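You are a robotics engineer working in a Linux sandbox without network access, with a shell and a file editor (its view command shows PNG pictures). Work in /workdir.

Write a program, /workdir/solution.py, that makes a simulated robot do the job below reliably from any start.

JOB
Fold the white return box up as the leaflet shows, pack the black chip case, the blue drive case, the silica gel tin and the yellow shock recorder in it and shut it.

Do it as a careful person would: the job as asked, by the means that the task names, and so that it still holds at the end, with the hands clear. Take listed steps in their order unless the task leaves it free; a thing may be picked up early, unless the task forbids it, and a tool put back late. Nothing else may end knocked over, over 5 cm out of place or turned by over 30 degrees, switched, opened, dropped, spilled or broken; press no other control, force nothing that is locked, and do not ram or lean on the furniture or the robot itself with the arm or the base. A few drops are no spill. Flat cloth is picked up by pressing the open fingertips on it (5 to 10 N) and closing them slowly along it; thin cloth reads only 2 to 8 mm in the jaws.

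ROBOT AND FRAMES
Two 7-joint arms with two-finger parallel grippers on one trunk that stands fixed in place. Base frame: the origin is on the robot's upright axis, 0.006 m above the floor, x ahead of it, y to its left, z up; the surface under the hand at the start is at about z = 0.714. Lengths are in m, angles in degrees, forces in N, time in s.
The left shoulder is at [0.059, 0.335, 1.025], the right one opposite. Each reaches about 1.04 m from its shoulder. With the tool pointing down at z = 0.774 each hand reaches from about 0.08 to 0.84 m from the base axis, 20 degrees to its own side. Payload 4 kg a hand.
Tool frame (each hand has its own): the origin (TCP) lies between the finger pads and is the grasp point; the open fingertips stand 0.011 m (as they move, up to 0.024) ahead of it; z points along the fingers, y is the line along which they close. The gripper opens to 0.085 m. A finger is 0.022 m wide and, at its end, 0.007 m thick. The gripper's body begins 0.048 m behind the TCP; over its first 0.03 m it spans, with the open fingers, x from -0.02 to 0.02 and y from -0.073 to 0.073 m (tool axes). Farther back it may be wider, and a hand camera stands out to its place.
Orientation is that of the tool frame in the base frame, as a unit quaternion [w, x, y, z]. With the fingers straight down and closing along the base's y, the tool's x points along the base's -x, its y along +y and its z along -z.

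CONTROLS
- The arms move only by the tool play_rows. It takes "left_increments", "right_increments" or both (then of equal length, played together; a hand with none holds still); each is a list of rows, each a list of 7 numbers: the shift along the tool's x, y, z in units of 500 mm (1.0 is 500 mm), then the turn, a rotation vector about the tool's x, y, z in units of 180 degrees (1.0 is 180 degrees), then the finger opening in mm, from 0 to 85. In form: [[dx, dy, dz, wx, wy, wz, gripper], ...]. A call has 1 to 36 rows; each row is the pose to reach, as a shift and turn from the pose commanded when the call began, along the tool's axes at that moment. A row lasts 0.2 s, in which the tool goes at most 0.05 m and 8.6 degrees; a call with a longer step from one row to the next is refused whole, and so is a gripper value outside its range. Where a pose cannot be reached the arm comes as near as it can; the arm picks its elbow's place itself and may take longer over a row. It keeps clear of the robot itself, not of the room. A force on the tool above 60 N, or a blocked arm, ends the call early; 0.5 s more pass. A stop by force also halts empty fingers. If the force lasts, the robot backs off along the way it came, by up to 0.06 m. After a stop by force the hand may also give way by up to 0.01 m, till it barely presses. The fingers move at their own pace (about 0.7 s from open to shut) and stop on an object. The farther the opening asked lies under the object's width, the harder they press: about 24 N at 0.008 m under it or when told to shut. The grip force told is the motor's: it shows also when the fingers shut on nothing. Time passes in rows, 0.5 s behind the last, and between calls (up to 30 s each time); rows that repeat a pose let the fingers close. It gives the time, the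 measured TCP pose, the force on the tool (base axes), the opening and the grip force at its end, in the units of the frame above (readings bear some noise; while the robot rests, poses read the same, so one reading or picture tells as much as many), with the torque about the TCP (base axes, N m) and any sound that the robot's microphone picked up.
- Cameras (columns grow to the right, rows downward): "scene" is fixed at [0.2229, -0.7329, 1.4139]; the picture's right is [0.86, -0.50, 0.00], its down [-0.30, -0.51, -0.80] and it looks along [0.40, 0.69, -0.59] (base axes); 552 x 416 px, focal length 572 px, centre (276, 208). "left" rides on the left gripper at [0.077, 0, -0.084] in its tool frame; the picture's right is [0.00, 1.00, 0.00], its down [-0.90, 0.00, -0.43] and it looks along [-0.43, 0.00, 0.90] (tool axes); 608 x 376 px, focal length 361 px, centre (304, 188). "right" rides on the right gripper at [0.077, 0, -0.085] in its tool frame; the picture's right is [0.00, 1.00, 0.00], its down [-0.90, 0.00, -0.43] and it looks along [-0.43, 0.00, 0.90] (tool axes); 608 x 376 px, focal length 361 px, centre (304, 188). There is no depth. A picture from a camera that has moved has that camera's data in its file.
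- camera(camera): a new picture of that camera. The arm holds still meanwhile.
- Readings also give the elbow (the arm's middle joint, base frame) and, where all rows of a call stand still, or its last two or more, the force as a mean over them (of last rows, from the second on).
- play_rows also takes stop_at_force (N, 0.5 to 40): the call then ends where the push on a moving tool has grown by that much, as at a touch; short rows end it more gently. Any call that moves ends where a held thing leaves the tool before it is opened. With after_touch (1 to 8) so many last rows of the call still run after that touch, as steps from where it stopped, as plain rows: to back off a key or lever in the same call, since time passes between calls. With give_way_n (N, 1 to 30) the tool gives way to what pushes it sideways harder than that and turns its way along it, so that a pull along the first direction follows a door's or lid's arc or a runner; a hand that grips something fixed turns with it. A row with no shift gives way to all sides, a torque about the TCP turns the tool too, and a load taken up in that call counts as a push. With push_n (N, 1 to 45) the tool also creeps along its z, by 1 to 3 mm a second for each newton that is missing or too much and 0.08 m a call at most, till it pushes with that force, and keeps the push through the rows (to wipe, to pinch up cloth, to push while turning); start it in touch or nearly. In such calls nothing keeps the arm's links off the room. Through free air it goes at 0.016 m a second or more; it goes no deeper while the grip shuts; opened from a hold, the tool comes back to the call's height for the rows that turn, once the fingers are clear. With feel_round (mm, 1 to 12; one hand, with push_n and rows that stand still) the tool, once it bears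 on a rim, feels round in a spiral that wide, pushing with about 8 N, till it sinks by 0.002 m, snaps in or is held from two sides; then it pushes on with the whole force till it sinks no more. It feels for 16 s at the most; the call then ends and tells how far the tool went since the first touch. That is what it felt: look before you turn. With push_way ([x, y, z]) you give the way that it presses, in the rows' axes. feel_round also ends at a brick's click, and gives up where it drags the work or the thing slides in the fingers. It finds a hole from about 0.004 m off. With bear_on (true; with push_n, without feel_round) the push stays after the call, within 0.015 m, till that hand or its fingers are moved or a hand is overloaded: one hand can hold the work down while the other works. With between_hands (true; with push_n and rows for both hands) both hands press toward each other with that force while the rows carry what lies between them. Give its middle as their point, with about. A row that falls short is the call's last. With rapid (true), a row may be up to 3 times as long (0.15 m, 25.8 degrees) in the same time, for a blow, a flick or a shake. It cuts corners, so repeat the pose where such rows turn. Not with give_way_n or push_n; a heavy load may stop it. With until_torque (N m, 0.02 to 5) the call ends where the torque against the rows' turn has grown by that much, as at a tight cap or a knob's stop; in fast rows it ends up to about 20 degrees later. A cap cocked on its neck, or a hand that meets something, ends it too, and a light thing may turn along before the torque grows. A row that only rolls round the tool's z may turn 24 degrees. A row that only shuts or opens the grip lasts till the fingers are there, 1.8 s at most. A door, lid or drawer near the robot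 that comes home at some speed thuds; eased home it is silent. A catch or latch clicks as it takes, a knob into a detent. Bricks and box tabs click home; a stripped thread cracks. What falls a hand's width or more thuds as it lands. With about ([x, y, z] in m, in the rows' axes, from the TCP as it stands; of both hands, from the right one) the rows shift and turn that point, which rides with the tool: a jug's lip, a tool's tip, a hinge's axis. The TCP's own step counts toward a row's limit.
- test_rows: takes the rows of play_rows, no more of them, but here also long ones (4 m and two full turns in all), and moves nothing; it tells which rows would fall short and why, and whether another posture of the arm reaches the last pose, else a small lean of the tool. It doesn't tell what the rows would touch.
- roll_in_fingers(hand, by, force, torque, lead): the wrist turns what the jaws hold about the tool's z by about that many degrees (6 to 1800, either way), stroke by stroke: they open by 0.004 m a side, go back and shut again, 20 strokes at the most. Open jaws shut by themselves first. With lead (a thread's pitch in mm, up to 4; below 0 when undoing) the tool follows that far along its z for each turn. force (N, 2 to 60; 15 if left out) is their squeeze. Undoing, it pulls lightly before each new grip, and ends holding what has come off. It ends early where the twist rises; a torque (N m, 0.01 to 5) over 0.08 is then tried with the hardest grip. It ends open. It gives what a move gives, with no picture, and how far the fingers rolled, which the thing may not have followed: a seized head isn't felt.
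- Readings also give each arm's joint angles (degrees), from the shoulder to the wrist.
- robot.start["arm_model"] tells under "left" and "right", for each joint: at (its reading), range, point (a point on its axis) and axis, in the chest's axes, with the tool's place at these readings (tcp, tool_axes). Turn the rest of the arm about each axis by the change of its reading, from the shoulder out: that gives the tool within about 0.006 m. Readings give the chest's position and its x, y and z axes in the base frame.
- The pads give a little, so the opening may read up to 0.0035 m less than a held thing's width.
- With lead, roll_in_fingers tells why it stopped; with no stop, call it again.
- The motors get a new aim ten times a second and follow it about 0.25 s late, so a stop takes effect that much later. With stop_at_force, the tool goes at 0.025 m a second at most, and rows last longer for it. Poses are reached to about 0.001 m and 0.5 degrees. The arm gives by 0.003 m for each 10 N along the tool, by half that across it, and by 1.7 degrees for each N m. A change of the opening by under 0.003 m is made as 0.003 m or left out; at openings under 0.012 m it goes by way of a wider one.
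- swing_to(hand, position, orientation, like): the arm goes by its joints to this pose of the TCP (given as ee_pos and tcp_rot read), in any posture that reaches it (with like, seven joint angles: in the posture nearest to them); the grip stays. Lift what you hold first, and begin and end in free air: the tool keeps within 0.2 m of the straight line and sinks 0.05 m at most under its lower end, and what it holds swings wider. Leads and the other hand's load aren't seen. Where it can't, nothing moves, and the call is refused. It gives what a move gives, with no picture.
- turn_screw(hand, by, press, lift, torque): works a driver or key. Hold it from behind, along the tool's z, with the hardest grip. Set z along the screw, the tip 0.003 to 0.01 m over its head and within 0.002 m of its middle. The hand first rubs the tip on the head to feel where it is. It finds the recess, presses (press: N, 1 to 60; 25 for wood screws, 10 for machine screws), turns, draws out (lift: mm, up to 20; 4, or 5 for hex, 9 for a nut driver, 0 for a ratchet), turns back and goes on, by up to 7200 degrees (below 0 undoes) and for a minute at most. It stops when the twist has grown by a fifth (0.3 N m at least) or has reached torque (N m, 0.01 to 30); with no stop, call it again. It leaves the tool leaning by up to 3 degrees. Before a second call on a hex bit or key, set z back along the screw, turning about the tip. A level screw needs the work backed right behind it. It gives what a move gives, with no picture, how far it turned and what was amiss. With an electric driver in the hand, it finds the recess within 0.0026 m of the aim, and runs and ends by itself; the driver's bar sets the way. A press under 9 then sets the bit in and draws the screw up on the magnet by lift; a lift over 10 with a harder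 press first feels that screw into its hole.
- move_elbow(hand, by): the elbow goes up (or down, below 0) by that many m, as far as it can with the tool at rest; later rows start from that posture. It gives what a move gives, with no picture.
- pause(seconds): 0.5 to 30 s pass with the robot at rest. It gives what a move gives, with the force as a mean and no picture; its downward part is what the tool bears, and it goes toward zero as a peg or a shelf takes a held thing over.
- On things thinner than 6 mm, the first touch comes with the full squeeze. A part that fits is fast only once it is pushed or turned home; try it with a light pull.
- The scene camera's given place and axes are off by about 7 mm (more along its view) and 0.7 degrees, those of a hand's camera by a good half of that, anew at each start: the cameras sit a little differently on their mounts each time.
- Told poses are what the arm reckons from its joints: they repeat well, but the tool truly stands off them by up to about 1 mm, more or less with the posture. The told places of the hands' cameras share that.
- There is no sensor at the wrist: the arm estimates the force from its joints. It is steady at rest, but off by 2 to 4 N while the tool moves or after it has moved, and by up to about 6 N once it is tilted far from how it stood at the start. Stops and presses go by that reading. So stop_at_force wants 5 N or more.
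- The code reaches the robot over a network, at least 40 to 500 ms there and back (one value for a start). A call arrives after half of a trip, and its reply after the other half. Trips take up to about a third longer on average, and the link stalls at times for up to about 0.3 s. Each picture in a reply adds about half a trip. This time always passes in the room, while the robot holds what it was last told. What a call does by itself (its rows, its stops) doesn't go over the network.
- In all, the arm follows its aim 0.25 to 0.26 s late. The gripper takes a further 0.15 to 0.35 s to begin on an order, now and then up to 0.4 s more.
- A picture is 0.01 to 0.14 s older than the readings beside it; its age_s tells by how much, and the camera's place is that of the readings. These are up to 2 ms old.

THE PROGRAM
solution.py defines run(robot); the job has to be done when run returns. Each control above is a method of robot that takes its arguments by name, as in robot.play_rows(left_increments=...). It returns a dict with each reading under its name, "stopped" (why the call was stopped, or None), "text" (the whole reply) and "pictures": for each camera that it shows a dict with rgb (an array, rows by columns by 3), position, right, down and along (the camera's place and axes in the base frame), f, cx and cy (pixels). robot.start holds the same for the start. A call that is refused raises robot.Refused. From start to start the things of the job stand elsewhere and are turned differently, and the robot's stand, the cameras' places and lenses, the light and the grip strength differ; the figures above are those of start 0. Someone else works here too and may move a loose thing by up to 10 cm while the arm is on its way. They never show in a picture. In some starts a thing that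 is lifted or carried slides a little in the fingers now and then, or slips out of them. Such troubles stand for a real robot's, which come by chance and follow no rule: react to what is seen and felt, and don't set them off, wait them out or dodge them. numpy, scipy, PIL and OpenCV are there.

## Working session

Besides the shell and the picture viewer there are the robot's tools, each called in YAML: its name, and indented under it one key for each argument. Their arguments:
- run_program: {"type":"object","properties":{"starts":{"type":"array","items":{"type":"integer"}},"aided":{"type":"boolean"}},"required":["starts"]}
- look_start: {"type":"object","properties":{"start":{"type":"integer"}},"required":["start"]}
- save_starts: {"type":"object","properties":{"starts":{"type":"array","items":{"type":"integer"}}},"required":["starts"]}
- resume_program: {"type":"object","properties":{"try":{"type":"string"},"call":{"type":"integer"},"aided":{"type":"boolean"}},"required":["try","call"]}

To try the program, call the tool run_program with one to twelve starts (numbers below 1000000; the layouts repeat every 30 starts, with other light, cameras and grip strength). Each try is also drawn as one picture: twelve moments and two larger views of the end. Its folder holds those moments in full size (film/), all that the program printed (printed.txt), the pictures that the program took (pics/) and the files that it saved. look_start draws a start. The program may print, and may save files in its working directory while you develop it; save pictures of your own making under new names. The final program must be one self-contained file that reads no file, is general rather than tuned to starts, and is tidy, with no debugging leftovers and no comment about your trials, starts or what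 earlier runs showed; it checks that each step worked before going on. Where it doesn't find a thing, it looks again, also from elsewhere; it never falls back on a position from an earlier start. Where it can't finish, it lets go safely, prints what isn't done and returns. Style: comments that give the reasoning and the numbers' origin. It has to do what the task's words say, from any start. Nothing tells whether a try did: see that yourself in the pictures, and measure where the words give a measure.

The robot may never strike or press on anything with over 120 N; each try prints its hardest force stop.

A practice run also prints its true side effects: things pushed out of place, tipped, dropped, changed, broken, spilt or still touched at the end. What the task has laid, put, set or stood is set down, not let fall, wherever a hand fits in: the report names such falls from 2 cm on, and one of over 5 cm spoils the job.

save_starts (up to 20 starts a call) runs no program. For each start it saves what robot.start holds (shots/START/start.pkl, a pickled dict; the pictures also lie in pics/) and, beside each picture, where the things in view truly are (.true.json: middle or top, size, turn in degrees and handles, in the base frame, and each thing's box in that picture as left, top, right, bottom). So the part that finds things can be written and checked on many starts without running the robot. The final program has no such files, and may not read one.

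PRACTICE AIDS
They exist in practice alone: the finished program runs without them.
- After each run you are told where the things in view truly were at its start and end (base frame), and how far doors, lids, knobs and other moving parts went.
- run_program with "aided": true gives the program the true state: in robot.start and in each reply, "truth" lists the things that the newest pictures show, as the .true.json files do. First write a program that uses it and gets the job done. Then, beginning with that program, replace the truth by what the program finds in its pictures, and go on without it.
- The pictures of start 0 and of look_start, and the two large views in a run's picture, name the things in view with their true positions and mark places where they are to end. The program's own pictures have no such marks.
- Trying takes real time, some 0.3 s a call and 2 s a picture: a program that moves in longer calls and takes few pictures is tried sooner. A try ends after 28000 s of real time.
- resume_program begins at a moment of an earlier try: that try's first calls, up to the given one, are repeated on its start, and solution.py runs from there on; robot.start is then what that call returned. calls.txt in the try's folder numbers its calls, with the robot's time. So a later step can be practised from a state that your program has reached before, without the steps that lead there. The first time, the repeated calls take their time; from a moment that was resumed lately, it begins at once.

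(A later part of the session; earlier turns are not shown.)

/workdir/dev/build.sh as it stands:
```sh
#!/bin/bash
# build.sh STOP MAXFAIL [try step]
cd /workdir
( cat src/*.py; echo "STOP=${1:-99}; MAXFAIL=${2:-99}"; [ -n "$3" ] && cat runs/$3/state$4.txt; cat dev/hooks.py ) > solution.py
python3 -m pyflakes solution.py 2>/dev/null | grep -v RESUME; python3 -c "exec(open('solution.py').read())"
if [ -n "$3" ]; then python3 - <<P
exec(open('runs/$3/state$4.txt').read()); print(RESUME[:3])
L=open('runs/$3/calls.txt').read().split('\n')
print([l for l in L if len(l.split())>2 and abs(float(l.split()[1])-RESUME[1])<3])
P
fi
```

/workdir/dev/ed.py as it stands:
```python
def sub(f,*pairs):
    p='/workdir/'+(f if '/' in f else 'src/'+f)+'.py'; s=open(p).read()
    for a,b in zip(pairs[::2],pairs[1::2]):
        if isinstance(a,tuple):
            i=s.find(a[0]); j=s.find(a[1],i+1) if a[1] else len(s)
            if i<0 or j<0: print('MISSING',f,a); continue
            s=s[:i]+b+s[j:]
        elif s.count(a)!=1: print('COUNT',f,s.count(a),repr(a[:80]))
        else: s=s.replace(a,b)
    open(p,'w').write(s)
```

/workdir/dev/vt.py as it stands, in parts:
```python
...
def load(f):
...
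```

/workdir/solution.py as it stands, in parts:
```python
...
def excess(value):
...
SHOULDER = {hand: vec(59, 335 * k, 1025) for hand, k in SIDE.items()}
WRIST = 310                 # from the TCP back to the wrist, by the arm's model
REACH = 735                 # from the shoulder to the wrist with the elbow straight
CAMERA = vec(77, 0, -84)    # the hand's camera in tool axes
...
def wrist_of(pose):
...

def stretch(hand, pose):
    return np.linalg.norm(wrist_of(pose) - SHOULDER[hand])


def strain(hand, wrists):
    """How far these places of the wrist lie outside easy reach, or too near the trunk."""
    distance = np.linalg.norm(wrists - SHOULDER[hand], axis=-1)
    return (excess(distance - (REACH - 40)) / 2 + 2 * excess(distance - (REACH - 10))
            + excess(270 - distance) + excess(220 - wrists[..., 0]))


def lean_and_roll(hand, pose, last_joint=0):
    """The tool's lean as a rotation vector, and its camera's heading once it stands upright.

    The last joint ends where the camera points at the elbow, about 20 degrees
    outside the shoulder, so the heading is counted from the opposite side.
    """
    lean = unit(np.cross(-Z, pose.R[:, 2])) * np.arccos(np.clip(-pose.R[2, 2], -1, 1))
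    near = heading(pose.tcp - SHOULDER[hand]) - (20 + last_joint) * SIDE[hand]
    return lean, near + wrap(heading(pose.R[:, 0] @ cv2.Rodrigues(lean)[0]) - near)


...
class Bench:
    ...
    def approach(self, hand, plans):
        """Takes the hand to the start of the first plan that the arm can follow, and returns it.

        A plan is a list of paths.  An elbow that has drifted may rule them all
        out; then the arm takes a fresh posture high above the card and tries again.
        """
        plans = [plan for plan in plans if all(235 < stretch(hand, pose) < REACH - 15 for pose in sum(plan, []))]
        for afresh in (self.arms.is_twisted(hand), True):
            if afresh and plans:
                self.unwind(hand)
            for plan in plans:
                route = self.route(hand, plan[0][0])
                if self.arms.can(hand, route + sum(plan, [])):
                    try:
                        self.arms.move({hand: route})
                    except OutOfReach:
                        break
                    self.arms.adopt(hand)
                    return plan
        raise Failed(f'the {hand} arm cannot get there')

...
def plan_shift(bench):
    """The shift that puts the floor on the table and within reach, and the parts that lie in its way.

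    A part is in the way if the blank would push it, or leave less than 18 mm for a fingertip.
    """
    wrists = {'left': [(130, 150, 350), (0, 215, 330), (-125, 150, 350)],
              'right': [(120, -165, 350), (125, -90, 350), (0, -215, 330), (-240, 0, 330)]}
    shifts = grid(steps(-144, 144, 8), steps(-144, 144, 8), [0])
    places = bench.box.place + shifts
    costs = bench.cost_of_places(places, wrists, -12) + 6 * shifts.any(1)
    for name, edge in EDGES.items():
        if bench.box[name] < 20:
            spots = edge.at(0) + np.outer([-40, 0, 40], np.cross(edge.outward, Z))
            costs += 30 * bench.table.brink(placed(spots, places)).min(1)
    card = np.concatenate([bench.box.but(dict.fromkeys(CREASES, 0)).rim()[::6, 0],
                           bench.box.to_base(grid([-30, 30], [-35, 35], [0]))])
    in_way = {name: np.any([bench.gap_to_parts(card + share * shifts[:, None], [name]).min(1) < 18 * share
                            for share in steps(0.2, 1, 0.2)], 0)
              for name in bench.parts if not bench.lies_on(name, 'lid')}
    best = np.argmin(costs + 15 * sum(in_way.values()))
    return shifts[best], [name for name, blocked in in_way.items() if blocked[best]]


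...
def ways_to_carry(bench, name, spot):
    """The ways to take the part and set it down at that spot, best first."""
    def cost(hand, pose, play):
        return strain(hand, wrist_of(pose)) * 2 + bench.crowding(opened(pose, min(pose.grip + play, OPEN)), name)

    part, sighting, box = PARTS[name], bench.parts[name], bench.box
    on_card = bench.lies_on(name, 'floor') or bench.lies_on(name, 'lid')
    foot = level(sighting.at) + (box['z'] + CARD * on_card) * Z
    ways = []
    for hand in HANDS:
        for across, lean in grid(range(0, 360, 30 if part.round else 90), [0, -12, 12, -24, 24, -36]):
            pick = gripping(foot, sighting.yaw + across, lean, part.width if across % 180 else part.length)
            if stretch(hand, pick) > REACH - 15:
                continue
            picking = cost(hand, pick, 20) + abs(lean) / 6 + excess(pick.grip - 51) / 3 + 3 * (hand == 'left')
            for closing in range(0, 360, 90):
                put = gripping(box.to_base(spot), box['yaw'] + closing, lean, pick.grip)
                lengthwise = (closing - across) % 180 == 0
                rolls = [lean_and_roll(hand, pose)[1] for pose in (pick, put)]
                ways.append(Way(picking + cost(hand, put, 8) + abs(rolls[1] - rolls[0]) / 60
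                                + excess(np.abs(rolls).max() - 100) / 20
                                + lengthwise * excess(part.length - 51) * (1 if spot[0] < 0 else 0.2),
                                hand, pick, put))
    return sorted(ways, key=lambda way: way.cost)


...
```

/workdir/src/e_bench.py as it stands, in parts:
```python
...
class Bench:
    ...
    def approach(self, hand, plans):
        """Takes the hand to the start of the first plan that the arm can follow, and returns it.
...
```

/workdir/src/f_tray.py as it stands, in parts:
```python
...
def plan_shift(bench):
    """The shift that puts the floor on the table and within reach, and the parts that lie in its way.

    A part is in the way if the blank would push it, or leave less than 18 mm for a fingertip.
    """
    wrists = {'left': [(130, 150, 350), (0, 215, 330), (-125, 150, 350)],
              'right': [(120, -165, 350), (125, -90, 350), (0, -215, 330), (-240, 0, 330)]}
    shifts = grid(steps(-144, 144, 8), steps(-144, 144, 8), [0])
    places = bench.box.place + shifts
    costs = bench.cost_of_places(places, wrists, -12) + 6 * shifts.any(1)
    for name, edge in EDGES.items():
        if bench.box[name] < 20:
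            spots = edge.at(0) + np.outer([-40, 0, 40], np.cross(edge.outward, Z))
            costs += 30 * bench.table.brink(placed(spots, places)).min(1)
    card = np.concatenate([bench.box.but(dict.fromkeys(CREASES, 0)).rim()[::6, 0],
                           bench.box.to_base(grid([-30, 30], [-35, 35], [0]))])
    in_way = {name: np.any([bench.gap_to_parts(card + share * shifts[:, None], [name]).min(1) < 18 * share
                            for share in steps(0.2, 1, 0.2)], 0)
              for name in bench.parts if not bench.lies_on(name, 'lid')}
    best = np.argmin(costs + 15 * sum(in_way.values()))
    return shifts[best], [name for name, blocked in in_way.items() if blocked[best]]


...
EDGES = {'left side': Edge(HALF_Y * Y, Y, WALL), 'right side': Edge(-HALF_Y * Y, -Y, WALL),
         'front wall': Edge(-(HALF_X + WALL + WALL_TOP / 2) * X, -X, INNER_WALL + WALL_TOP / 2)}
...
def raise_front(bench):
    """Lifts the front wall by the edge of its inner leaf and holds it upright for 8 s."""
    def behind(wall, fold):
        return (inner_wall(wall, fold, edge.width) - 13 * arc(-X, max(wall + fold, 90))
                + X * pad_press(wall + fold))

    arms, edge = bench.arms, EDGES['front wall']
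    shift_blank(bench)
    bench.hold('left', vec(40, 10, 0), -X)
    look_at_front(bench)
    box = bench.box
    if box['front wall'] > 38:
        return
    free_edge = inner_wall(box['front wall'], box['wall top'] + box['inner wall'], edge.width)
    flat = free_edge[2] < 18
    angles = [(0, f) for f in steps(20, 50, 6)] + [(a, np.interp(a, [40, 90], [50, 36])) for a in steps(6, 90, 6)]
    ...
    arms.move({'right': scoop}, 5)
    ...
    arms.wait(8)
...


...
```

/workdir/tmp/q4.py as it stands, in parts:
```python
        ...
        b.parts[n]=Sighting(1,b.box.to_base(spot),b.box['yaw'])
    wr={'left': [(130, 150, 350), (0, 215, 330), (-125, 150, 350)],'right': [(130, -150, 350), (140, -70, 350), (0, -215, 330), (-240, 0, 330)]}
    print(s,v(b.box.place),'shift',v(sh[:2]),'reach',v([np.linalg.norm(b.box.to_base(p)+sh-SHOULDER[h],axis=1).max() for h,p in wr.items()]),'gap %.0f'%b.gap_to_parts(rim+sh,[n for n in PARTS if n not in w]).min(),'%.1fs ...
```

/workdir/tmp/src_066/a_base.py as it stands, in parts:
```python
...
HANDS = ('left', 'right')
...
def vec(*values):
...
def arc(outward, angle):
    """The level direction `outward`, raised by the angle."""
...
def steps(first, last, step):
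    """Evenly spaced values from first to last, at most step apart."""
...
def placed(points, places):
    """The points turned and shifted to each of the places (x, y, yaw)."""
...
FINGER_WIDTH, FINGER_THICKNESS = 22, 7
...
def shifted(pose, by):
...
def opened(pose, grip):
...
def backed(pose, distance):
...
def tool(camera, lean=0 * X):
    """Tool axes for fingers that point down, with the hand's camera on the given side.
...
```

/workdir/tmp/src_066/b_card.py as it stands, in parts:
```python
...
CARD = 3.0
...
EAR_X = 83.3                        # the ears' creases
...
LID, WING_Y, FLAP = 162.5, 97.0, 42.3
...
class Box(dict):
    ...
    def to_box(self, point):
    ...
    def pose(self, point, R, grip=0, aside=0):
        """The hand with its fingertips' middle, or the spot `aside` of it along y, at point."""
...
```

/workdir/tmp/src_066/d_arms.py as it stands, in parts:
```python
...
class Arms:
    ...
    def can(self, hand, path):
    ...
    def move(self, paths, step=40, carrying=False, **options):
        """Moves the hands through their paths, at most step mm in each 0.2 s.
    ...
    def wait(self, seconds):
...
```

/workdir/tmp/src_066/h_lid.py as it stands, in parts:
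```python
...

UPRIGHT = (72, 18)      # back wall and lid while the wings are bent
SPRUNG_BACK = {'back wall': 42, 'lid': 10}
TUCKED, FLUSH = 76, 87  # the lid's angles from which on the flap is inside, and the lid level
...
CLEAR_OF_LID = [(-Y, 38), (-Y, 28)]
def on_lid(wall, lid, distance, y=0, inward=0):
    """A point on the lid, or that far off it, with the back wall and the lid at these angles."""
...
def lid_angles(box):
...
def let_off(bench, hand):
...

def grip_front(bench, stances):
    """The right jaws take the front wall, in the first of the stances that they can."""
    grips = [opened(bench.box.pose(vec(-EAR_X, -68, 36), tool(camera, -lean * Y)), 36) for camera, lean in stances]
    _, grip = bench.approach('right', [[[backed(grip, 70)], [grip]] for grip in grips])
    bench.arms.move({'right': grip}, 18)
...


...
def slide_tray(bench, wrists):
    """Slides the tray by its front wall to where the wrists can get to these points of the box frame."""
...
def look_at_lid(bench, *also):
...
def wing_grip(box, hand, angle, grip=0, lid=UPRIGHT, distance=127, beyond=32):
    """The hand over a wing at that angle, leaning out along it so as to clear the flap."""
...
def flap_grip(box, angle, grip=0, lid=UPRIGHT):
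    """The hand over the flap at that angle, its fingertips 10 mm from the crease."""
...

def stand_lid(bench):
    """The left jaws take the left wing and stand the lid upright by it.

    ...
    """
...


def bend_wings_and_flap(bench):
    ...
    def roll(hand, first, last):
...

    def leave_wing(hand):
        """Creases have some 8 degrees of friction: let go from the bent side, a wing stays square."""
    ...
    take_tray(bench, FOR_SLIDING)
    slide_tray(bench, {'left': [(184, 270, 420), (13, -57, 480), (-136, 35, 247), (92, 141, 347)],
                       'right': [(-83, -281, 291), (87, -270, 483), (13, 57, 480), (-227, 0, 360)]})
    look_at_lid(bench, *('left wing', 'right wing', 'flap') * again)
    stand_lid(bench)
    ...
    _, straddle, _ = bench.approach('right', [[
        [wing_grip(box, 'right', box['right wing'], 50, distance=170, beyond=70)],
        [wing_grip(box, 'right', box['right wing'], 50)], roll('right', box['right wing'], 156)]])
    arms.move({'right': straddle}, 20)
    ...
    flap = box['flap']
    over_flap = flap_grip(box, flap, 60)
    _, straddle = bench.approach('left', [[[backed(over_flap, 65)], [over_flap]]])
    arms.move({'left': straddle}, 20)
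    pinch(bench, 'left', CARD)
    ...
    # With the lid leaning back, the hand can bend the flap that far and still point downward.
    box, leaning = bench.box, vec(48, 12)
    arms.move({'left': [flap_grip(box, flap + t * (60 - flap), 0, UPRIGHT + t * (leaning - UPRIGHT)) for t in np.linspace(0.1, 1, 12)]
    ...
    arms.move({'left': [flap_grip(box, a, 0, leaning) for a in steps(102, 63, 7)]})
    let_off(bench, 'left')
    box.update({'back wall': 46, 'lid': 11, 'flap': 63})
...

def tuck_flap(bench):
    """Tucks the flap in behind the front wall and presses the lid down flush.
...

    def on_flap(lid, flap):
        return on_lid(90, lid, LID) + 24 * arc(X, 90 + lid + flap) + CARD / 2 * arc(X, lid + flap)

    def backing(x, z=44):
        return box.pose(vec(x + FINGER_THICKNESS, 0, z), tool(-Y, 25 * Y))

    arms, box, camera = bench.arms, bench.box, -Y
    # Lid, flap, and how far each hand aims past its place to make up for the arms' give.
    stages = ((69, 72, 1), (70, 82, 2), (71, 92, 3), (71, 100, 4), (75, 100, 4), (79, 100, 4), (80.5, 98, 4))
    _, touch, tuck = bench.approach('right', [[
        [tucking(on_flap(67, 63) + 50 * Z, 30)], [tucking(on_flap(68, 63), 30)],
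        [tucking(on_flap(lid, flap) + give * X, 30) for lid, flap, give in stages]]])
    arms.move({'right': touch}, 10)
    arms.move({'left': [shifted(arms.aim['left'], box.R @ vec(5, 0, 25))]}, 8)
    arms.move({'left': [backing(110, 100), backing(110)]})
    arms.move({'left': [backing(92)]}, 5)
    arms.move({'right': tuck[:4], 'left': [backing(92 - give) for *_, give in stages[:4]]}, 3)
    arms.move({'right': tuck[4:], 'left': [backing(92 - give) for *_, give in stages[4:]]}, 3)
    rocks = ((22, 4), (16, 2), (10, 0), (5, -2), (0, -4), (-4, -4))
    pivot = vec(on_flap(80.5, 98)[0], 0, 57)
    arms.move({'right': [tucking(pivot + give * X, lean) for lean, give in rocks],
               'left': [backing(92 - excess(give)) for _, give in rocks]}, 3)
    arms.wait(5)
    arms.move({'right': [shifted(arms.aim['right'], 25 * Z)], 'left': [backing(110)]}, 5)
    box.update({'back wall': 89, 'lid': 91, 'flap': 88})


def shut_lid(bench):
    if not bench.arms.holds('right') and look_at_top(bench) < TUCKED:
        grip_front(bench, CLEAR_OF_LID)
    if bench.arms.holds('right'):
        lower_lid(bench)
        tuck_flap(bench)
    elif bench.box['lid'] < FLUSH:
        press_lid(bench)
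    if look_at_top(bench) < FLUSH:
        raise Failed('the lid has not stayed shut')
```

```bash
cd /workdir; cat runs/06[56]*/joints.txt | sort -n -k5 | head -4; python - <<'E'
import pickle,numpy as np
s=pickle.load(open('/workdir/shots/0/start.pkl','rb'))
m=s['arm_model']['left']
print({k:(v if k!='joints' else [(j['at'],j['range'],np.round(j['point'],3).tolist()) for j in v]) for k,v in m.items()})
E
```

```text
118.8 3 left 1422 240 [-26 20 -80 144 88 26 -94] [323 121 903] [0.40 -0.29 -0.87] [0.71 -0.51 0.49]
154.7 3 left 1430 241 [-24 16 -74 144 88 21 -93] [324 121 902] [0.40 -0.29 -0.87] [0.71 -0.51 0.49]
195.3 4 left 1439 247 [-10 11 -57 143 84 14 -89] [327 115 903] [0.40 -0.28 -0.87] [0.71 -0.51 0.49]
718.8 14 left 1283 256 [-47 53 -50 142 20 -16 56] [418 190 820] [0.35 -0.62 -0.71] [0.35 -0.62 0.71]
{'at': [-9.17, 28.51, -43.88, 76.67, 19.49, 82.33, 146.27], 'range': [[-175.0, 175.0], [-126.0, 126.0], [-175.0, 175.0], [2.0, 145.0], [-175.0, 175.0], [-117.0, 117.0], [-175.0, 175.0]], 'point': [[0.06, 0.33, -0.1284], [0.0591, 0.3353, 0.0], [0.1573, 0.3576, 0.1849], [0.2533, 0.3685, 0.3718], [0.4221, 0.2487, 0.3464], [0.5093, 0.1903, 0.3324], [0.5094, 0.19, 0.1649]], 'axis': [[0.0, 0.0, -1.0], [-0.1594, 0.9872, 0.0], [0.4713, 0.0761, 0.8787], [0.4863, 0.8087, -0.3309], [0.8246, -0.55, -0.1323], [0.5549, 0.8319, -0.0002], [0.0008, -0.0008, -1.0]], 'slides': [False, False, False, False, False, False, False], 'tcp': [0.5095, 0.1899, 0.0229], 'tool_axes': [[-1.0, -0.0005, -0.0008], [-0.0005, 1.0, -0.0008], [0.0008, -0.0008, -1.0]]}
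```

```bash
cd /workdir; cat > tmp/e1.py <<'E'
exec(open('/workdir/dev/ed.py').read())
sub('d_arms',('    distance = np.linalg.norm(wrists','def lean_and_roll'),'''    distance = np.linalg.norm(wrists - SHOULDER[hand], axis=-1)
    spare = np.minimum(distance - REACH[0] - 5, REACH[1] - distance)
    return excess(25 - spare) / 2 + 3 * excess(10 - spare) + excess(220 - wrists[..., 0])


''',
"REACH = 735                 # from the shoulder to the wrist with the elbow straight","REACH = 235, 720            # from the shoulder to the wrist, with the elbow folded and nearly straight",
('def stretch(','def strain'),'''def stretch(hand, pose):
    return np.linalg.norm(wrist_of(pose) - SHOULDER[hand])


def in_reach(hand, pose):
    return REACH[0] < stretch(hand, pose) < REACH[1]


''')
sub('e_bench',"all(235 < stretch(hand, pose) < REACH - 15 for","all(in_reach(hand, pose) for")
sub('g_pack',"if stretch(hand, pick) > REACH - 15:","if not in_reach(hand, pick):")
sub('f_tray',"(-125, 150, 350)]","(-120, 168, 345)]","[(120, -165, 350), (125, -90, 350), (0, -215, 330),","[(115, -170, 350), (120, -95, 350), (-30, -215, 330),")
E
python tmp/e1.py; dev/build.sh 99 3; grep -n REACH solution.py; python tmp/q4.py | grep -E "\|";python dev/dryall.py $(seq 0 14) > tmp/a.txt & python dev/dryall.py $(seq 15 29) > tmp/b.txt; wait; cat tmp/a.txt tmp/b.txt | grep -E "FAIL|: 7[1-9]"
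```

```text
658:REACH = 235, 720            # from the shoulder to the wrist, with the elbow folded and nearly straight
672:    return REACH[0] < stretch(hand, pose) < REACH[1]
678:    spare = np.minimum(distance - REACH[0] - 5, REACH[1] - distance)
0 [490 117 20] shift [-8 8] reach [495 729] gap 19 1.2s  | blue  left cost 4 [182 -46] lean 0
11 [575 104 26] shift [-88 -24] reach [485 717] gap 22 1.1s  | blue  left cost 5 [182 46] lean 0
12 [549 94 40] shift [-64 -40] reach [438 719] gap 25 1.1s  | black left cost 3 [182 46] lean 0
14 [389 92 -10] shift [72 0] reach [571 626] gap 19 1.1s  | silic right cost 0 [182 -46] lean 0
20 [565 116 39] shift [-40 -128] reach [499 723] gap 24 1.1s  | black left cost 5 [182 -46] lean 12 | blue  left cost 7 [182 46] lean 24 | silic left cost 6 [260 46] lean 12
21 [452 122 25] shift [16 -16] reach [466 716] gap 24 1.2s  | blue  left cost 4 [182 -46] lean 0
22 [401 241 24] shift [48 -88] reach [450 728] gap 1000 1.1s  | black left cost 3 [182 46] lean 0 | blue  left cost 5 [260 -46] lean 0 | silic left cost 3 [182 -46] lean 0 | yello left cost 3 [260 46] lean 0
27 [543 144 33] shift [-80 -56] reach [437 714] gap 25 1.1s  | black left cost 3 [182 -46] lean 0 | blue  left cost 5 [182 46] lean 0
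28 [505 147 15] shift [-32 0] reach [502 726] gap 18 1.1s  | black left cost 3 [182 -46] lean 0
29 [486 40 66] shift [-48 -32] reach [429 697] gap 54 1.1s  | silic right cost 2 [182 46] lean 12
3  [458 259 -10] [458 259 -10] [458 259 8] [443 169 14] margin 109 clear 150 {'left': 564, 'min': 322, 'right': 711}
4  [531 120 -5] [531 120 -5] [531 120 7] [516 105 7] margin 38 clear 220 {'left': 644, 'min': 408, 'right': 710}
6  [567 94 -9] [567 94 -9] [567 94 9] [552 64 9] margin 94 clear 155 {'left': 693, 'min': 453, 'right': 710}
8  [530 -32 5] [530 -32 5] [530 -32 5] [530 -32 5] margin 96 clear 106 {'left': 712, 'min': 379, 'right': 633}
9  [556 97 -2] [556 97 -2] [556 97 10] [541 82 10] margin 71 clear 177 {'left': 672, 'min': 433, 'right': 710}
10  [527 141 -11] [527 141 -11] [527 141 7] [512 111 13] margin 32 clear 198 {'left': 636, 'min': 394, 'right': 710}
20  [525 -12 39] [525 -12 39] [525 -12 27] FAILED 13 the right arm cannot get there [525 -12 27] margin -18 clear 146 {'left': 667, 'min': 350, 'right': 728}
22  [449 153 24] FAILED 4 the left arm cannot get there [449 153 24] [449 153 24] [449 153 24] margin 63 clear 84 {'left': 555, 'min': 305, 'right': 695}
28  [473 147 15] [473 147 15] [473 147 15] [473 147 15] margin 56 clear 174 {'left': 591, 'min': 348, 'right': 711}
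```

```bash
cd /workdir; cat > tmp/e1.py <<'E'
exec(open('/workdir/dev/ed.py').read())
sub('d_arms',"3 * excess(10 - spare)","6 * excess(10 - spare)")
sub('f_tray',"[(115, -170, 350), (120, -95, 350), (-30, -215, 330),","[(60, -220, 335), (70, -140, 335), (-100, -215, 320),",
"""    for name, edge in EDGES.items():
        if bench.box[name] < 20:
""","""    # The right hand reaches that far only by leaning, and works better upright.
    upright = placed([(130, -150, 350), (140, -70, 350), (0, -215, 330)], places) + bench.box['z'] * Z
    costs += excess(np.linalg.norm(upright - SHOULDER['right'], axis=2).max(1) - 700) / 2
    for name, edge in EDGES.items():
        if bench.box[name] < 20:
""")
sub('h_lid',("    slide_tray(bench, {'left': [(184","    look_at_lid(bench, *("),'''    box = bench.box
    wrists = {hand: [box.to_box(wrist_of(pose)) for pose in roll(hand, 0, 156) + [over_wing(hand)]] for hand in HANDS}
    slide_tray(bench, {'left': wrists['left'] + [(184, 270, 420), (-136, 35, 247), (92, 141, 347)],
                       'right': wrists['right'] + [(-83, -281, 291), (-227, 0, 360)]})
''',
'''    def leave_wing(hand):''','''    def over_wing(hand):
        return wing_grip(box, hand, box[hand + ' wing'], 50, distance=170, beyond=70)

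    def leave_wing(hand):''',
'''        [wing_grip(box, 'right', box['right wing'], 50, distance=170, beyond=70)],
        [wing_grip(box, 'right', box['right wing'], 50)], roll(''','''        [over_wing('right')], [wing_grip(box, 'right', box['right wing'], 50)], roll(''')
E
python tmp/e1.py; dev/build.sh 99 3; python tmp/q4.py | grep -E "\||7[3-9].\]";python dev/dryall.py $(seq 0 14) > tmp/a.txt & python dev/dryall.py $(seq 15 29) > tmp/b.txt; wait; cat tmp/a.txt tmp/b.txt | grep -E "FAIL|: 7[1-9]|^2[02]"
```

```text
0 [490 117 20] shift [0 24] reach [502 745] gap 19 1.0s 
11 [575 104 26] shift [-96 -24] reach [477 711] gap 22 1.1s  | blue  left cost 5 [182 46] lean 0
12 [549 94 40] shift [-64 -16] reach [434 733] gap 23 1.2s 
14 [389 92 -10] shift [72 0] reach [571 626] gap 19 1.2s  | silic right cost 0 [182 -46] lean 0
20 [565 116 39] shift [-8 -136] reach [532 749] gap 1000 1.0s  | black left cost 5 [182 -46] lean 12 | blue  left cost 7 [260 -46] lean 24 | silic left cost 5 [260 46] lean 12 | yello right cost 8 [182 46] lean 36
21 [452 122 25] shift [8 -24] reach [459 705] gap 17 1.0s  | blue  left cost 4 [182 -46] lean 0
22 [401 241 24] shift [80 -16] reach [489 800] gap 1000 1.0s  | black left cost 3 [182 46] lean 0 | blue  left cost 5 [260 -46] lean 0 | silic left cost 3 [182 -46] lean 0 | yello left cost 3 [260 46] lean 0
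27 [543 144 33] shift [-88 -64] reach [430 703] gap 23 1.1s  | black left cost 3 [182 -46] lean 0 | blue  left cost 5 [182 46] lean 0
28 [505 147 15] shift [-24 32] reach [511 753] gap 19 1.1s 
29 [486 40 66] shift [-48 -32] reach [429 697] gap 54 1.1s  | silic right cost 2 [182 46] lean 12
8  [530 -32 5] [530 -32 5] [530 -32 5] [530 -32 5] margin 96 clear 106 {'left': 712, 'min': 379, 'right': 633}
20  [557 -20 39] [557 -20 39] [557 -20 27] FAILED 13 the left arm cannot get there [557 -20 9] margin -14 clear 106 {'left': 728, 'min': 398, 'right': 674}
22  [481 225 24] [481 225 24] [481 225 24] [451 150 24] margin 64 clear 80 {'left': 557, 'min': 307, 'right': 694}
```

```bash
cd /workdir; cat > tmp/e1.py <<'E'
exec(open('/workdir/dev/ed.py').read())
sub('h_lid',("    box = bench.box\n    wrists = {hand:","    look_at_lid(bench, *("),'''    slide_tray(bench, wrists_at_lid(bench.box))
''',
('    def over_wing(hand):','    def leave_wing'),'',
'''        [over_wing('right')], [wing_grip(box, 'right', box['right wing'], 50)], roll(''','''        [over_wing(box, 'right')], [wing_grip(box, 'right', box['right wing'], 50)],
        roll(''',
'''def stand_lid(bench):''','''def over_wing(box, hand):
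    return wing_grip(box, hand, box[hand + ' wing'], 50, distance=170, beyond=70)


def over_flap(box):
    return backed(flap_grip(box, box['flap'], 60), 65)


def wrists_at_lid(box):
    """The outermost places of the wrists, in the box frame, from bending the wings to shutting the lid."""
    poses = {hand: [wing_grip(box, hand, a) for a in steps(0, 156, 26)] for hand in HANDS}
    poses['left'] += [wing_grip(box, 'left', 0, lid=lid_angles(box)), over_flap(box),
                      flap_grip(box, 109, lid=LEANING), backing(box, 92)]
    poses['right'] += [over_wing(box, 'right'), front_grip(box, *CLEAR_OF_LID[0]), tucking(box, on_flap(68, 63), 30)]
    return {hand: [box.to_box(wrist_of(pose)) for pose in poses[hand]] for hand in HANDS}


def stand_lid(bench):''',
'''    over_flap = flap_grip(box, flap, 60)
    _, straddle = bench.approach('left', [[[backed(over_flap, 65)], [over_flap]]])
''','''    _, straddle = bench.approach('left', [[[over_flap(box)], [flap_grip(box, flap, 60)]]])
''',
('    box, leaning = bench.box','    let_off(bench, \'left\')'),'''    box = bench.box
    arms.move({'left': [flap_grip(box, flap + t * (60 - flap), lid=UPRIGHT + t * (LEANING - UPRIGHT))
                        for t in np.linspace(0.1, 1, 12)]
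               + [flap_grip(box, a, lid=LEANING) for a in steps(67, 109, 7)]})
    arms.wait(10)
    arms.move({'left': [flap_grip(box, a, lid=LEANING) for a in steps(102, 63, 7)]})
''',
"UPRIGHT = (72, 18)      # back wall and lid while the wings are bent\n","UPRIGHT = vec(72, 18)   # back wall and lid while the wings are bent\nLEANING = vec(48, 12)   # and while the flap is bent\n",
('def grip_front(','    _, grip = bench.approach'),'''def front_grip(box, camera, lean):
    return opened(box.pose(vec(-EAR_X, -68, 36), tool(camera, -lean * Y)), 36)


def grip_front(bench, stances):
    """The right jaws take the front wall, in the first of the stances that they can."""
    grips = [front_grip(bench.box, *stance) for stance in stances]
''',
('def tuck_flap(','def shut_lid'),'''def on_flap(lid, flap):
    """A point on the flap's outer face, 24 mm from its crease, with the back wall upright."""
    return on_lid(90, lid, LID) + 24 * arc(X, 90 + lid + flap) + CARD / 2 * arc(X, lid + flap)


def tucking(box, point, lean):
    """The right hand, half open, with its front fingertip at the point."""
    return box.pose(point, tool(-Y, -lean * X), 50, 25)


def backing(box, x, z=44):
    """The shut left fingers behind the back wall."""
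    return box.pose(vec(x + FINGER_THICKNESS, 0, z), tool(-Y, 25 * Y))


def tuck_flap(bench):
    """Tucks the flap in behind the front wall and presses the lid down flush.

    One right fingertip bends the flap in and draws it down, while the left
    hand backs the box.  Then the right hand rocks about that fingertip, so
    that the other one comes down on the lid.
    """
    arms, box = bench.arms, bench.box
    # Lid, flap, and how far each hand aims past its place to make up for the arms' give.
    stages = ((69, 72, 1), (70, 82, 2), (71, 92, 3), (71, 100, 4), (75, 100, 4), (79, 100, 4), (80.5, 98, 4))
    _, touch, tuck = bench.approach('right', [[
        [tucking(box, on_flap(67, 63) + 50 * Z, 30)], [tucking(box, on_flap(68, 63), 30)],
        [tucking(box, on_flap(lid, flap) + give * X, 30) for lid, flap, give in stages]]])
    back = [backing(box, 92 - give) for *_, give in stages]
    arms.move({'right': touch}, 10)
    arms.move({'left': [shifted(arms.aim['left'], box.R @ vec(5, 0, 25))]}, 8)
    arms.move({'left': [backing(box, 110, 100), backing(box, 110)]})
    arms.move({'left': [backing(box, 92)]}, 5)
    arms.move({'right': tuck[:4], 'left': back[:4]}, 3)
    arms.move({'right': tuck[4:], 'left': back[4:]}, 3)
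    rocks = ((22, 4), (16, 2), (10, 0), (5, -2), (0, -4), (-4, -4))
    pivot = vec(on_flap(80.5, 98)[0], 0, 57)
    arms.move({'right': [tucking(box, pivot + give * X, lean) for lean, give in rocks],
               'left': [backing(box, 92 - excess(give)) for _, give in rocks]}, 3)
    arms.wait(5)
    arms.move({'right': [shifted(arms.aim['right'], 25 * Z)], 'left': [backing(box, 110)]}, 5)
    box.update({'back wall': 89, 'lid': 91, 'flap': 88})


''')
E
python tmp/e1.py; dev/build.sh 99 3; python dev/dryall.py $(seq 0 14) > tmp/a.txt & python dev/dryall.py $(seq 15 29) > tmp/b.txt; wait; cat tmp/a.txt tmp/b.txt | grep -E "FAIL|: 7[1-9]|^2[02]"
```

```text
20  [557 -20 39] [557 -20 39] [557 -20 27] [542 -20 15] margin -20 clear 116 {'left': 707, 'min': 374, 'right': 689}
22  [481 225 24] [481 225 24] [481 225 24] [451 150 24] margin 64 clear 80 {'left': 557, 'min': 307, 'right': 694}
```

run_program:
  starts: [20,22,11,27]
  aided: true

```text
start 20: the program ran to its end; ended at 1079 s after 494 calls; force stops 0; side effects: none; picture: runs/068_start20/film.png
truly, at the start (base frame, m): white return box middle [0.566, 0.117, 0.728], turned -51.0 degrees; black chip case middle [0.558, -0.153, 0.735], turned 141.0 degrees; white return box inside top [0.567, 0.118, 0.729], turned -51.0 degrees; blue drive case middle [0.752, -0.054, 0.735], turned -26.0 degrees; silica gel tin middle [0.666, -0.088, 0.735], turned 140.0 degrees; yellow shock recorder middle [0.829, -0.013, 0.735], turned 17.0 degrees; white return box left side middle [0.487, 0.216, 0.728], turned to 0.0 degrees (shut 90.0, open 0.0); white return box left front ear middle [0.399, 0.146, 0.728], turned to -0.0 degrees (shut 90.0, open 0.0); white return box left back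 ear middle [0.574, 0.286, 0.728], turned to 0.0 degrees (shut 90.0, open 0.0); white return box front wall middle [0.478, 0.047, 0.728], turned to -0.0 degrees (shut 90.0, open 0.0); white return box back wall middle [0.654, 0.187, 0.728], turned to -0.0 degrees (shut 90.0, open 0.0); white return box wall top middle [0.456, 0.029, 0.728], turned to -0.0 degrees (shut 90.0, open 0.0); white return box right front ear middle [0.558, -0.052, 0.728], turned to -0.0 degrees (shut 90.0, open 0.0); white return box inner wall middle [0.434, 0.011, 0.728], turned to -0.0 degrees (shut 90.0, open 0.0); white return box right side middle [0.646, 0.018, 0.728], turned to 0.0 degrees (shut 90.0, open 0.0); white return box left lid wing middle [0.667, 0.347, 0.728], turned to 0.0 degrees (shut 90.0, open 0.0)
truly, at the end (base frame, m): white return box middle [0.509, -0.023, 0.728], turned -65.0 degrees; black chip case middle [0.534, 0.023, 0.738], turned 112.0 degrees; white return box inside top [0.51, -0.022, 0.729], turned -65.0 degrees; blue drive case middle [0.5, -0.074, 0.738], turned -65.0 degrees; silica gel tin middle [0.473, -0.001, 0.738], turned 110.0 degrees; yellow shock recorder middle [0.564, -0.049, 0.738], turned 22.0 degrees; white return box lid middle [0.515, -0.02, 0.778], turned to 92.4 degrees (shut 90.0, open 0.0); white return box right lid wing middle [0.553, -0.109, 0.759], turned to 91.6 degrees (shut 90.0, open 0.0); white return box wall top middle [0.433, -0.058, 0.779], turned to 88.5 degrees (shut 90.0, open 0.0); white return box right side middle [0.551, -0.114, 0.753], turned to 91.4 degrees (shut 90.0, open 0.0); white return box lid flap middle [0.441, -0.055, 0.757], turned to 87.4 degrees (shut 90.0, open 0.0); white return box inner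 wall middle [0.437, -0.056, 0.754], turned to 90.7 degrees (shut 90.0, open 0.0); white return box front wall middle [0.43, -0.059, 0.753], turned to 89.4 degrees (shut 90.0, open 0.0); white return box right back ear middle [0.613, -0.054, 0.753], turned to 93.2 degrees (shut 90.0, open 0.0); white return box back wall middle [0.588, 0.014, 0.753], turned to 87.8 degrees (shut 90.0, open 0.0); white return box left lid wing middle [0.471, 0.066, 0.759], turned to 91.1 degrees (shut 90.0, open 0.0)
truly, parts that move: white return box left side turns from 90 (shut) to 0 (open) degrees: 0 at the start, 0 to 158.5 on the way, 91.4 at the end; white return box left front ear turns from 90 (shut) to 0 (open) degrees: -0 at the start, -70.8 to 154.4 on the way, 89.6 at the end; white return box left back ear turns from 90 (shut) to 0 (open) degrees: 0 at the start, -70.8 to 161.7 on the way, 93.1 at the end; white return box front wall turns from 90 (shut) to 0 (open) degrees: -0 at the start, -0.3 to 90.6 on the way, 89.4 at the end; white return box back wall turns from 90 (shut) to 0 (open) degrees: -0 at the start, -0.3 to 90.7 on the way, 87.8 at the end; white return box wall top turns from 90 (shut) to 0 (open) degrees: -0 at the start, -0.1 to 92.2 on the way, 88.5 at the end; white return box right front ear turns from 90 (shut) to 0 (open) degrees: -0 at the start, -70.4 to 157.2 on the way, 89.6 at the end; white return box inner wall turns from 90 (shut) to 0 (open) degrees: -0 at the start, -0 to 109.2 on the way, 90.7 at the end
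Trouble: the silica gel tin is not in the jaws
Trouble: the right back ear stands at 80 degrees
The box is folded, packed and shut.

start 22: the program ran to its end; ended at 1088 s after 480 calls; force stops 0; side effects: none; picture: runs/068_start22/film.png
truly, at the start (base frame, m): white return box middle [0.4, 0.24, 0.714], turned -66.0 degrees; black chip case middle [0.457, 0.031, 0.721], turned -63.0 degrees; white return box inside top [0.402, 0.241, 0.715], turned -66.0 degrees; blue drive case middle [0.717, 0.155, 0.721], turned 107.0 degrees; silica gel tin middle [0.541, 0.065, 0.721], turned 43.0 degrees; yellow shock recorder middle [0.65, 0.11, 0.721], turned -58.0 degrees; white return box left lid wing middle [0.557, 0.437, 0.714], turned to 0.0 degrees (shut 90.0, open 0.0); white return box left back ear middle [0.451, 0.401, 0.714], turned to 0.0 degrees (shut 90.0, open 0.0); white return box lid middle [0.601, 0.328, 0.714], turned to 0.0 degrees (shut 90.0, open 0.0); white return box lid flap middle [0.695, 0.369, 0.714], turned to 0.0 degrees (shut 90.0, open 0.0); white return box back wall middle [0.503, 0.285, 0.714], turned to -0.0 degrees (shut 90.0, open 0.0); white return box left side middle [0.349, 0.357, 0.714], turned to 0.0 degrees (shut 90.0, open 0.0); white return box right front ear middle [0.348, 0.079, 0.714], turned to -0.0 degrees (shut 90.0, open 0.0); white return box right lid wing middle [0.651, 0.223, 0.714], turned to 0.0 degrees (shut 90.0, open 0.0); white return box right side middle [0.451, 0.124, 0.714], turned to 0.0 degrees (shut 90.0, open 0.0); folded blue t-shirt middle [0.6, -0.161, 0.742], turned -74.0 degrees
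truly, at the end (base frame, m): white return box middle [0.425, 0.114, 0.714], turned -65.0 degrees; black chip case middle [0.453, 0.162, 0.724], turned -67.0 degrees; white return box inside top [0.426, 0.115, 0.715], turned -65.0 degrees; blue drive case middle [0.389, 0.139, 0.724], turned 112.0 degrees; silica gel tin middle [0.482, 0.089, 0.724], turned 50.0 degrees; yellow shock recorder middle [0.419, 0.067, 0.724], turned 23.0 degrees; white return box right lid wing middle [0.47, 0.028, 0.743], turned to 90.8 degrees (shut 90.0, open 0.0); white return box lid middle [0.431, 0.117, 0.763], turned to 93.1 degrees (shut 90.0, open 0.0); white return box wall top middle [0.349, 0.079, 0.765], turned to 87.2 degrees (shut 90.0, open 0.0); white return box right side middle [0.468, 0.023, 0.739], turned to 91.4 degrees (shut 90.0, open 0.0); white return box lid flap middle [0.357, 0.082, 0.74], turned to 86.7 degrees (shut 90.0, open 0.0); white return box inner wall middle [0.353, 0.08, 0.74], turned to 92.0 degrees (shut 90.0, open 0.0); white return box front wall middle [0.346, 0.077, 0.739], turned to 89.5 degrees (shut 90.0, open 0.0); white return box right back ear middle [0.529, 0.083, 0.738], turned to 94.2 degrees (shut 90.0, open 0.0); white return box back wall middle [0.504, 0.152, 0.739], turned to 88.0 degrees (shut 90.0, open 0.0); white return box left back ear middle [0.467, 0.214, 0.738], turned to 94.2 degrees (shut 90.0, open 0.0)
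truly, parts that move: white return box left lid wing turns from 90 (shut) to 0 (open) degrees: 0 at the start, -0.5 to 153.9 on the way, 92.1 at the end; white return box left back ear turns from 90 (shut) to 0 (open) degrees: 0 at the start, -73.1 to 164.5 on the way, 94.2 at the end; white return box lid turns from 90 (shut) to 0 (open) degrees: 0 at the start, -0.7 to 93.1 on the way, 93.1 at the end; white return box lid flap turns from 90 (shut) to 0 (open) degrees: 0 at the start, -40.6 to 108.9 on the way, 86.7 at the end; white return box back wall turns from 90 (shut) to 0 (open) degrees: -0 at the start, -0.7 to 90.7 on the way, 88 at the end; white return box left side turns from 90 (shut) to 0 (open) degrees: 0 at the start, 0 to 159.2 on the way, 91.4 at the end; white return box right front ear turns from 90 (shut) to 0 (open) degrees: -0 at the start, -72.2 to 156.7 on the way, 89.6 at the end; white return box right lid wing turns from 90 (shut) to 0 (open) degrees: 0 at the start, 0 to 151.9 on the way, 90.8 at the end
The box is folded, packed and shut.

start 11: the program ran to its end; ended at 863 s after 391 calls; force stops 0; side effects: none; picture: runs/068_start11/film.png
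truly, at the start (base frame, m): white return box middle [0.575, 0.105, 0.715], turned -64.0 degrees; black chip case middle [0.363, -0.136, 0.722], turned 87.0 degrees; white return box inside top [0.577, 0.106, 0.716], turned -64.0 degrees; blue drive case middle [0.374, -0.063, 0.722], turned -150.0 degrees; silica gel tin middle [0.616, -0.093, 0.722], turned -57.0 degrees; yellow shock recorder middle [0.734, -0.123, 0.722], turned 150.0 degrees; white return box left side middle [0.52, 0.22, 0.715], turned to 0.0 degrees (shut 90.0, open 0.0); white return box left front ear middle [0.418, 0.17, 0.715], turned to -0.0 degrees (shut 90.0, open 0.0); white return box left back ear middle [0.62, 0.268, 0.715], turned to 0.0 degrees (shut 90.0, open 0.0); folded blue t-shirt middle [0.564, -0.355, 0.743], turned -90.0 degrees; white return box front wall middle [0.474, 0.056, 0.715], turned to -0.0 degrees (shut 90.0, open 0.0); white return box wall top middle [0.448, 0.044, 0.715], turned to -0.0 degrees (shut 90.0, open 0.0); white return box back wall middle [0.676, 0.154, 0.715], turned to -0.0 degrees (shut 90.0, open 0.0); folded blue t-shirt middle [0.581, -0.35, 0.722], turned -92.0 degrees; white return box inner wall middle [0.423, 0.031, 0.715], turned to -0.0 degrees (shut 90.0, open 0.0); white return box left lid wing middle [0.724, 0.307, 0.715], turned to 0.0 degrees (shut 90.0, open 0.0)
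truly, at the end (base frame, m): white return box middle [0.476, 0.08, 0.715], turned -63.0 degrees; black chip case middle [0.531, 0.057, 0.725], turned 115.0 degrees; white return box inside top [0.478, 0.081, 0.716], turned -63.0 degrees; blue drive case middle [0.435, 0.101, 0.725], turned 116.0 degrees; silica gel tin middle [0.502, 0.127, 0.725], turned -67.0 degrees; yellow shock recorder middle [0.469, 0.028, 0.725], turned 117.0 degrees; white return box lid middle [0.483, 0.083, 0.765], turned to 92.9 degrees (shut 90.0, open 0.0); white return box right lid wing middle [0.523, -0.004, 0.745], turned to 92.3 degrees (shut 90.0, open 0.0); white return box wall top middle [0.402, 0.043, 0.766], turned to 86.3 degrees (shut 90.0, open 0.0); white return box right side middle [0.522, -0.01, 0.741], turned to 91.3 degrees (shut 90.0, open 0.0); white return box lid flap middle [0.409, 0.046, 0.743], turned to 86.8 degrees (shut 90.0, open 0.0); white return box inner wall middle [0.405, 0.044, 0.741], turned to 92.9 degrees (shut 90.0, open 0.0); white return box front wall middle [0.399, 0.041, 0.741], turned to 89.5 degrees (shut 90.0, open 0.0); white return box right back ear middle [0.582, 0.052, 0.74], turned to 92.1 degrees (shut 90.0, open 0.0); white return box back wall middle [0.555, 0.119, 0.741], turned to 87.8 degrees (shut 90.0, open 0.0); white return box left lid wing middle [0.437, 0.168, 0.745], turned to 90.9 degrees (shut 90.0, open 0.0)
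truly, parts that move: white return box left side turns from 90 (shut) to 0 (open) degrees: 0 at the start, 0 to 159 on the way, 91.4 at the end; white return box left front ear turns from 90 (shut) to 0 (open) degrees: -0 at the start, -72.5 to 157.9 on the way, 89.6 at the end; white return box left back ear turns from 90 (shut) to 0 (open) degrees: 0 at the start, -72.5 to 160.5 on the way, 92 at the end; white return box front wall turns from 90 (shut) to 0 (open) degrees: -0 at the start, -0 to 90.5 on the way, 89.5 at the end; white return box wall top turns from 90 (shut) to 0 (open) degrees: -0 at the start, -3.3 to 90.7 on the way, 86.3 at the end; white return box back wall turns from 90 (shut) to 0 (open) degrees: -0 at the start, -0.5 to 90.6 on the way, 87.8 at the end; white return box inner wall turns from 90 (shut) to 0 (open) degrees: -0 at the start, -0 to 111.2 on the way, 92.9 at the end; white return box left lid wing turns from 90 (shut) to 0 (open) degrees: 0 at the start, -0.2 to 152 on the way, 90.9 at the end
Trouble: the front wall stands at 31 degrees
The box is folded, packed and shut.

start 27: the program ran to its end; ended at 140 s after 76 calls; force stops 1, the hardest at 86 N; side effects: none; picture: runs/068_start27/film.png
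truly, at the start (base frame, m): white return box middle [0.543, 0.144, 0.725], turned -57.0 degrees; black chip case middle [0.374, -0.074, 0.732], turned -159.0 degrees; white return box inside top [0.545, 0.145, 0.727], turned -57.0 degrees; blue drive case middle [0.474, -0.084, 0.732], turned -96.0 degrees; silica gel tin middle [0.609, -0.066, 0.732], turned -83.0 degrees; yellow shock recorder middle [0.694, -0.059, 0.733], turned -111.0 degrees; folded blue t-shirt middle [0.524, -0.31, 0.753], turned -91.0 degrees; folded blue t-shirt middle [0.541, -0.306, 0.733], turned -94.0 degrees; white return box right front ear middle [0.519, -0.023, 0.725], turned to -0.0 degrees (shut 90.0, open 0.0); white return box left side middle [0.474, 0.251, 0.725], turned to 0.0 degrees (shut 90.0, open 0.0); white return box front wall middle [0.449, 0.083, 0.725], turned to -0.0 degrees (shut 90.0, open 0.0); white return box left front ear middle [0.379, 0.189, 0.725], turned to -0.0 degrees (shut 90.0, open 0.0); white return box back wall middle [0.637, 0.206, 0.725], turned to -0.0 degrees (shut 90.0, open 0.0); white return box left back ear middle [0.567, 0.312, 0.725], turned to 0.0 degrees (shut 90.0, open 0.0); white return box wall top middle [0.425, 0.067, 0.725], turned to -0.0 degrees (shut 90.0, open 0.0); white return box inner wall middle [0.401, 0.052, 0.725], turned to -0.0 degrees (shut 90.0, open 0.0)
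truly, at the end (base frame, m): white return box middle [0.543, 0.144, 0.725], turned -57.0 degrees; white return box inside top [0.545, 0.145, 0.727], turned -57.0 degrees; blue drive case middle [0.474, -0.084, 0.732], turned -96.0 degrees; silica gel tin middle [0.609, -0.066, 0.732], turned -83.0 degrees; yellow shock recorder middle [0.694, -0.059, 0.733], turned -111.0 degrees; white return box right front ear middle [0.519, -0.023, 0.725], turned to 0.0 degrees (shut 90.0, open 0.0); white return box inner wall middle [0.401, 0.052, 0.725], turned to 0.0 degrees (shut 90.0, open 0.0); white return box wall top middle [0.425, 0.067, 0.725], turned to 0.0 degrees (shut 90.0, open 0.0); white return box front wall middle [0.449, 0.083, 0.725], turned to -0.0 degrees (shut 90.0, open 0.0); white return box right side middle [0.613, 0.038, 0.725], turned to 0.0 degrees (shut 90.0, open 0.0); folded blue t-shirt middle [0.541, -0.306, 0.733], turned -94.0 degrees; folded blue t-shirt middle [0.524, -0.31, 0.753], turned -91.0 degrees; white return box left front ear middle [0.379, 0.189, 0.725], turned to -0.0 degrees (shut 90.0, open 0.0); white return box back wall middle [0.637, 0.206, 0.725], turned to -0.0 degrees (shut 90.0, open 0.0); white return box left side middle [0.474, 0.251, 0.725], turned to 0.0 degrees (shut 90.0, open 0.0); white return box left back ear middle [0.567, 0.312, 0.725], turned to 0.0 degrees (shut 90.0, open 0.0)
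truly, parts that move: white return box right front ear turns from 90 (shut) to 0 (open) degrees: -0 at the start, -0 to -0 on the way, 0 at the end; white return box left side turns from 90 (shut) to 0 (open) degrees: 0 at the start, 0 to 0 on the way, 0 at the end; white return box front wall turns from 90 (shut) to 0 (open) degrees: -0 at the start, -0 to -0 on the way, -0 at the end; white return box left front ear turns from 90 (shut) to 0 (open) degrees: -0 at the start, -0 to -0 on the way, -0 at the end; white return box back wall turns from 90 (shut) to 0 (open) degrees: -0 at the start, -0 to -0 on the way, -0 at the end; white return box left back ear turns from 90 (shut) to 0 (open) degrees: 0 at the start, 0 to 0 on the way, 0 at the end; white return box wall top turns from 90 (shut) to 0 (open) degrees: -0 at the start, -0 to -0 on the way, 0 at the end; white return box inner wall turns from 90 (shut) to 0 (open) degrees: -0 at the start, -0 to -0 on the way, 0 at the end
Trouble: stopped in row 5 (left hand): the force on the tool passed its limit at 86 N (the readings are from after the stop) (hand on the other arm); the commanded pose is now the measured one
Trouble: out of reach
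Trouble: out of reach
```

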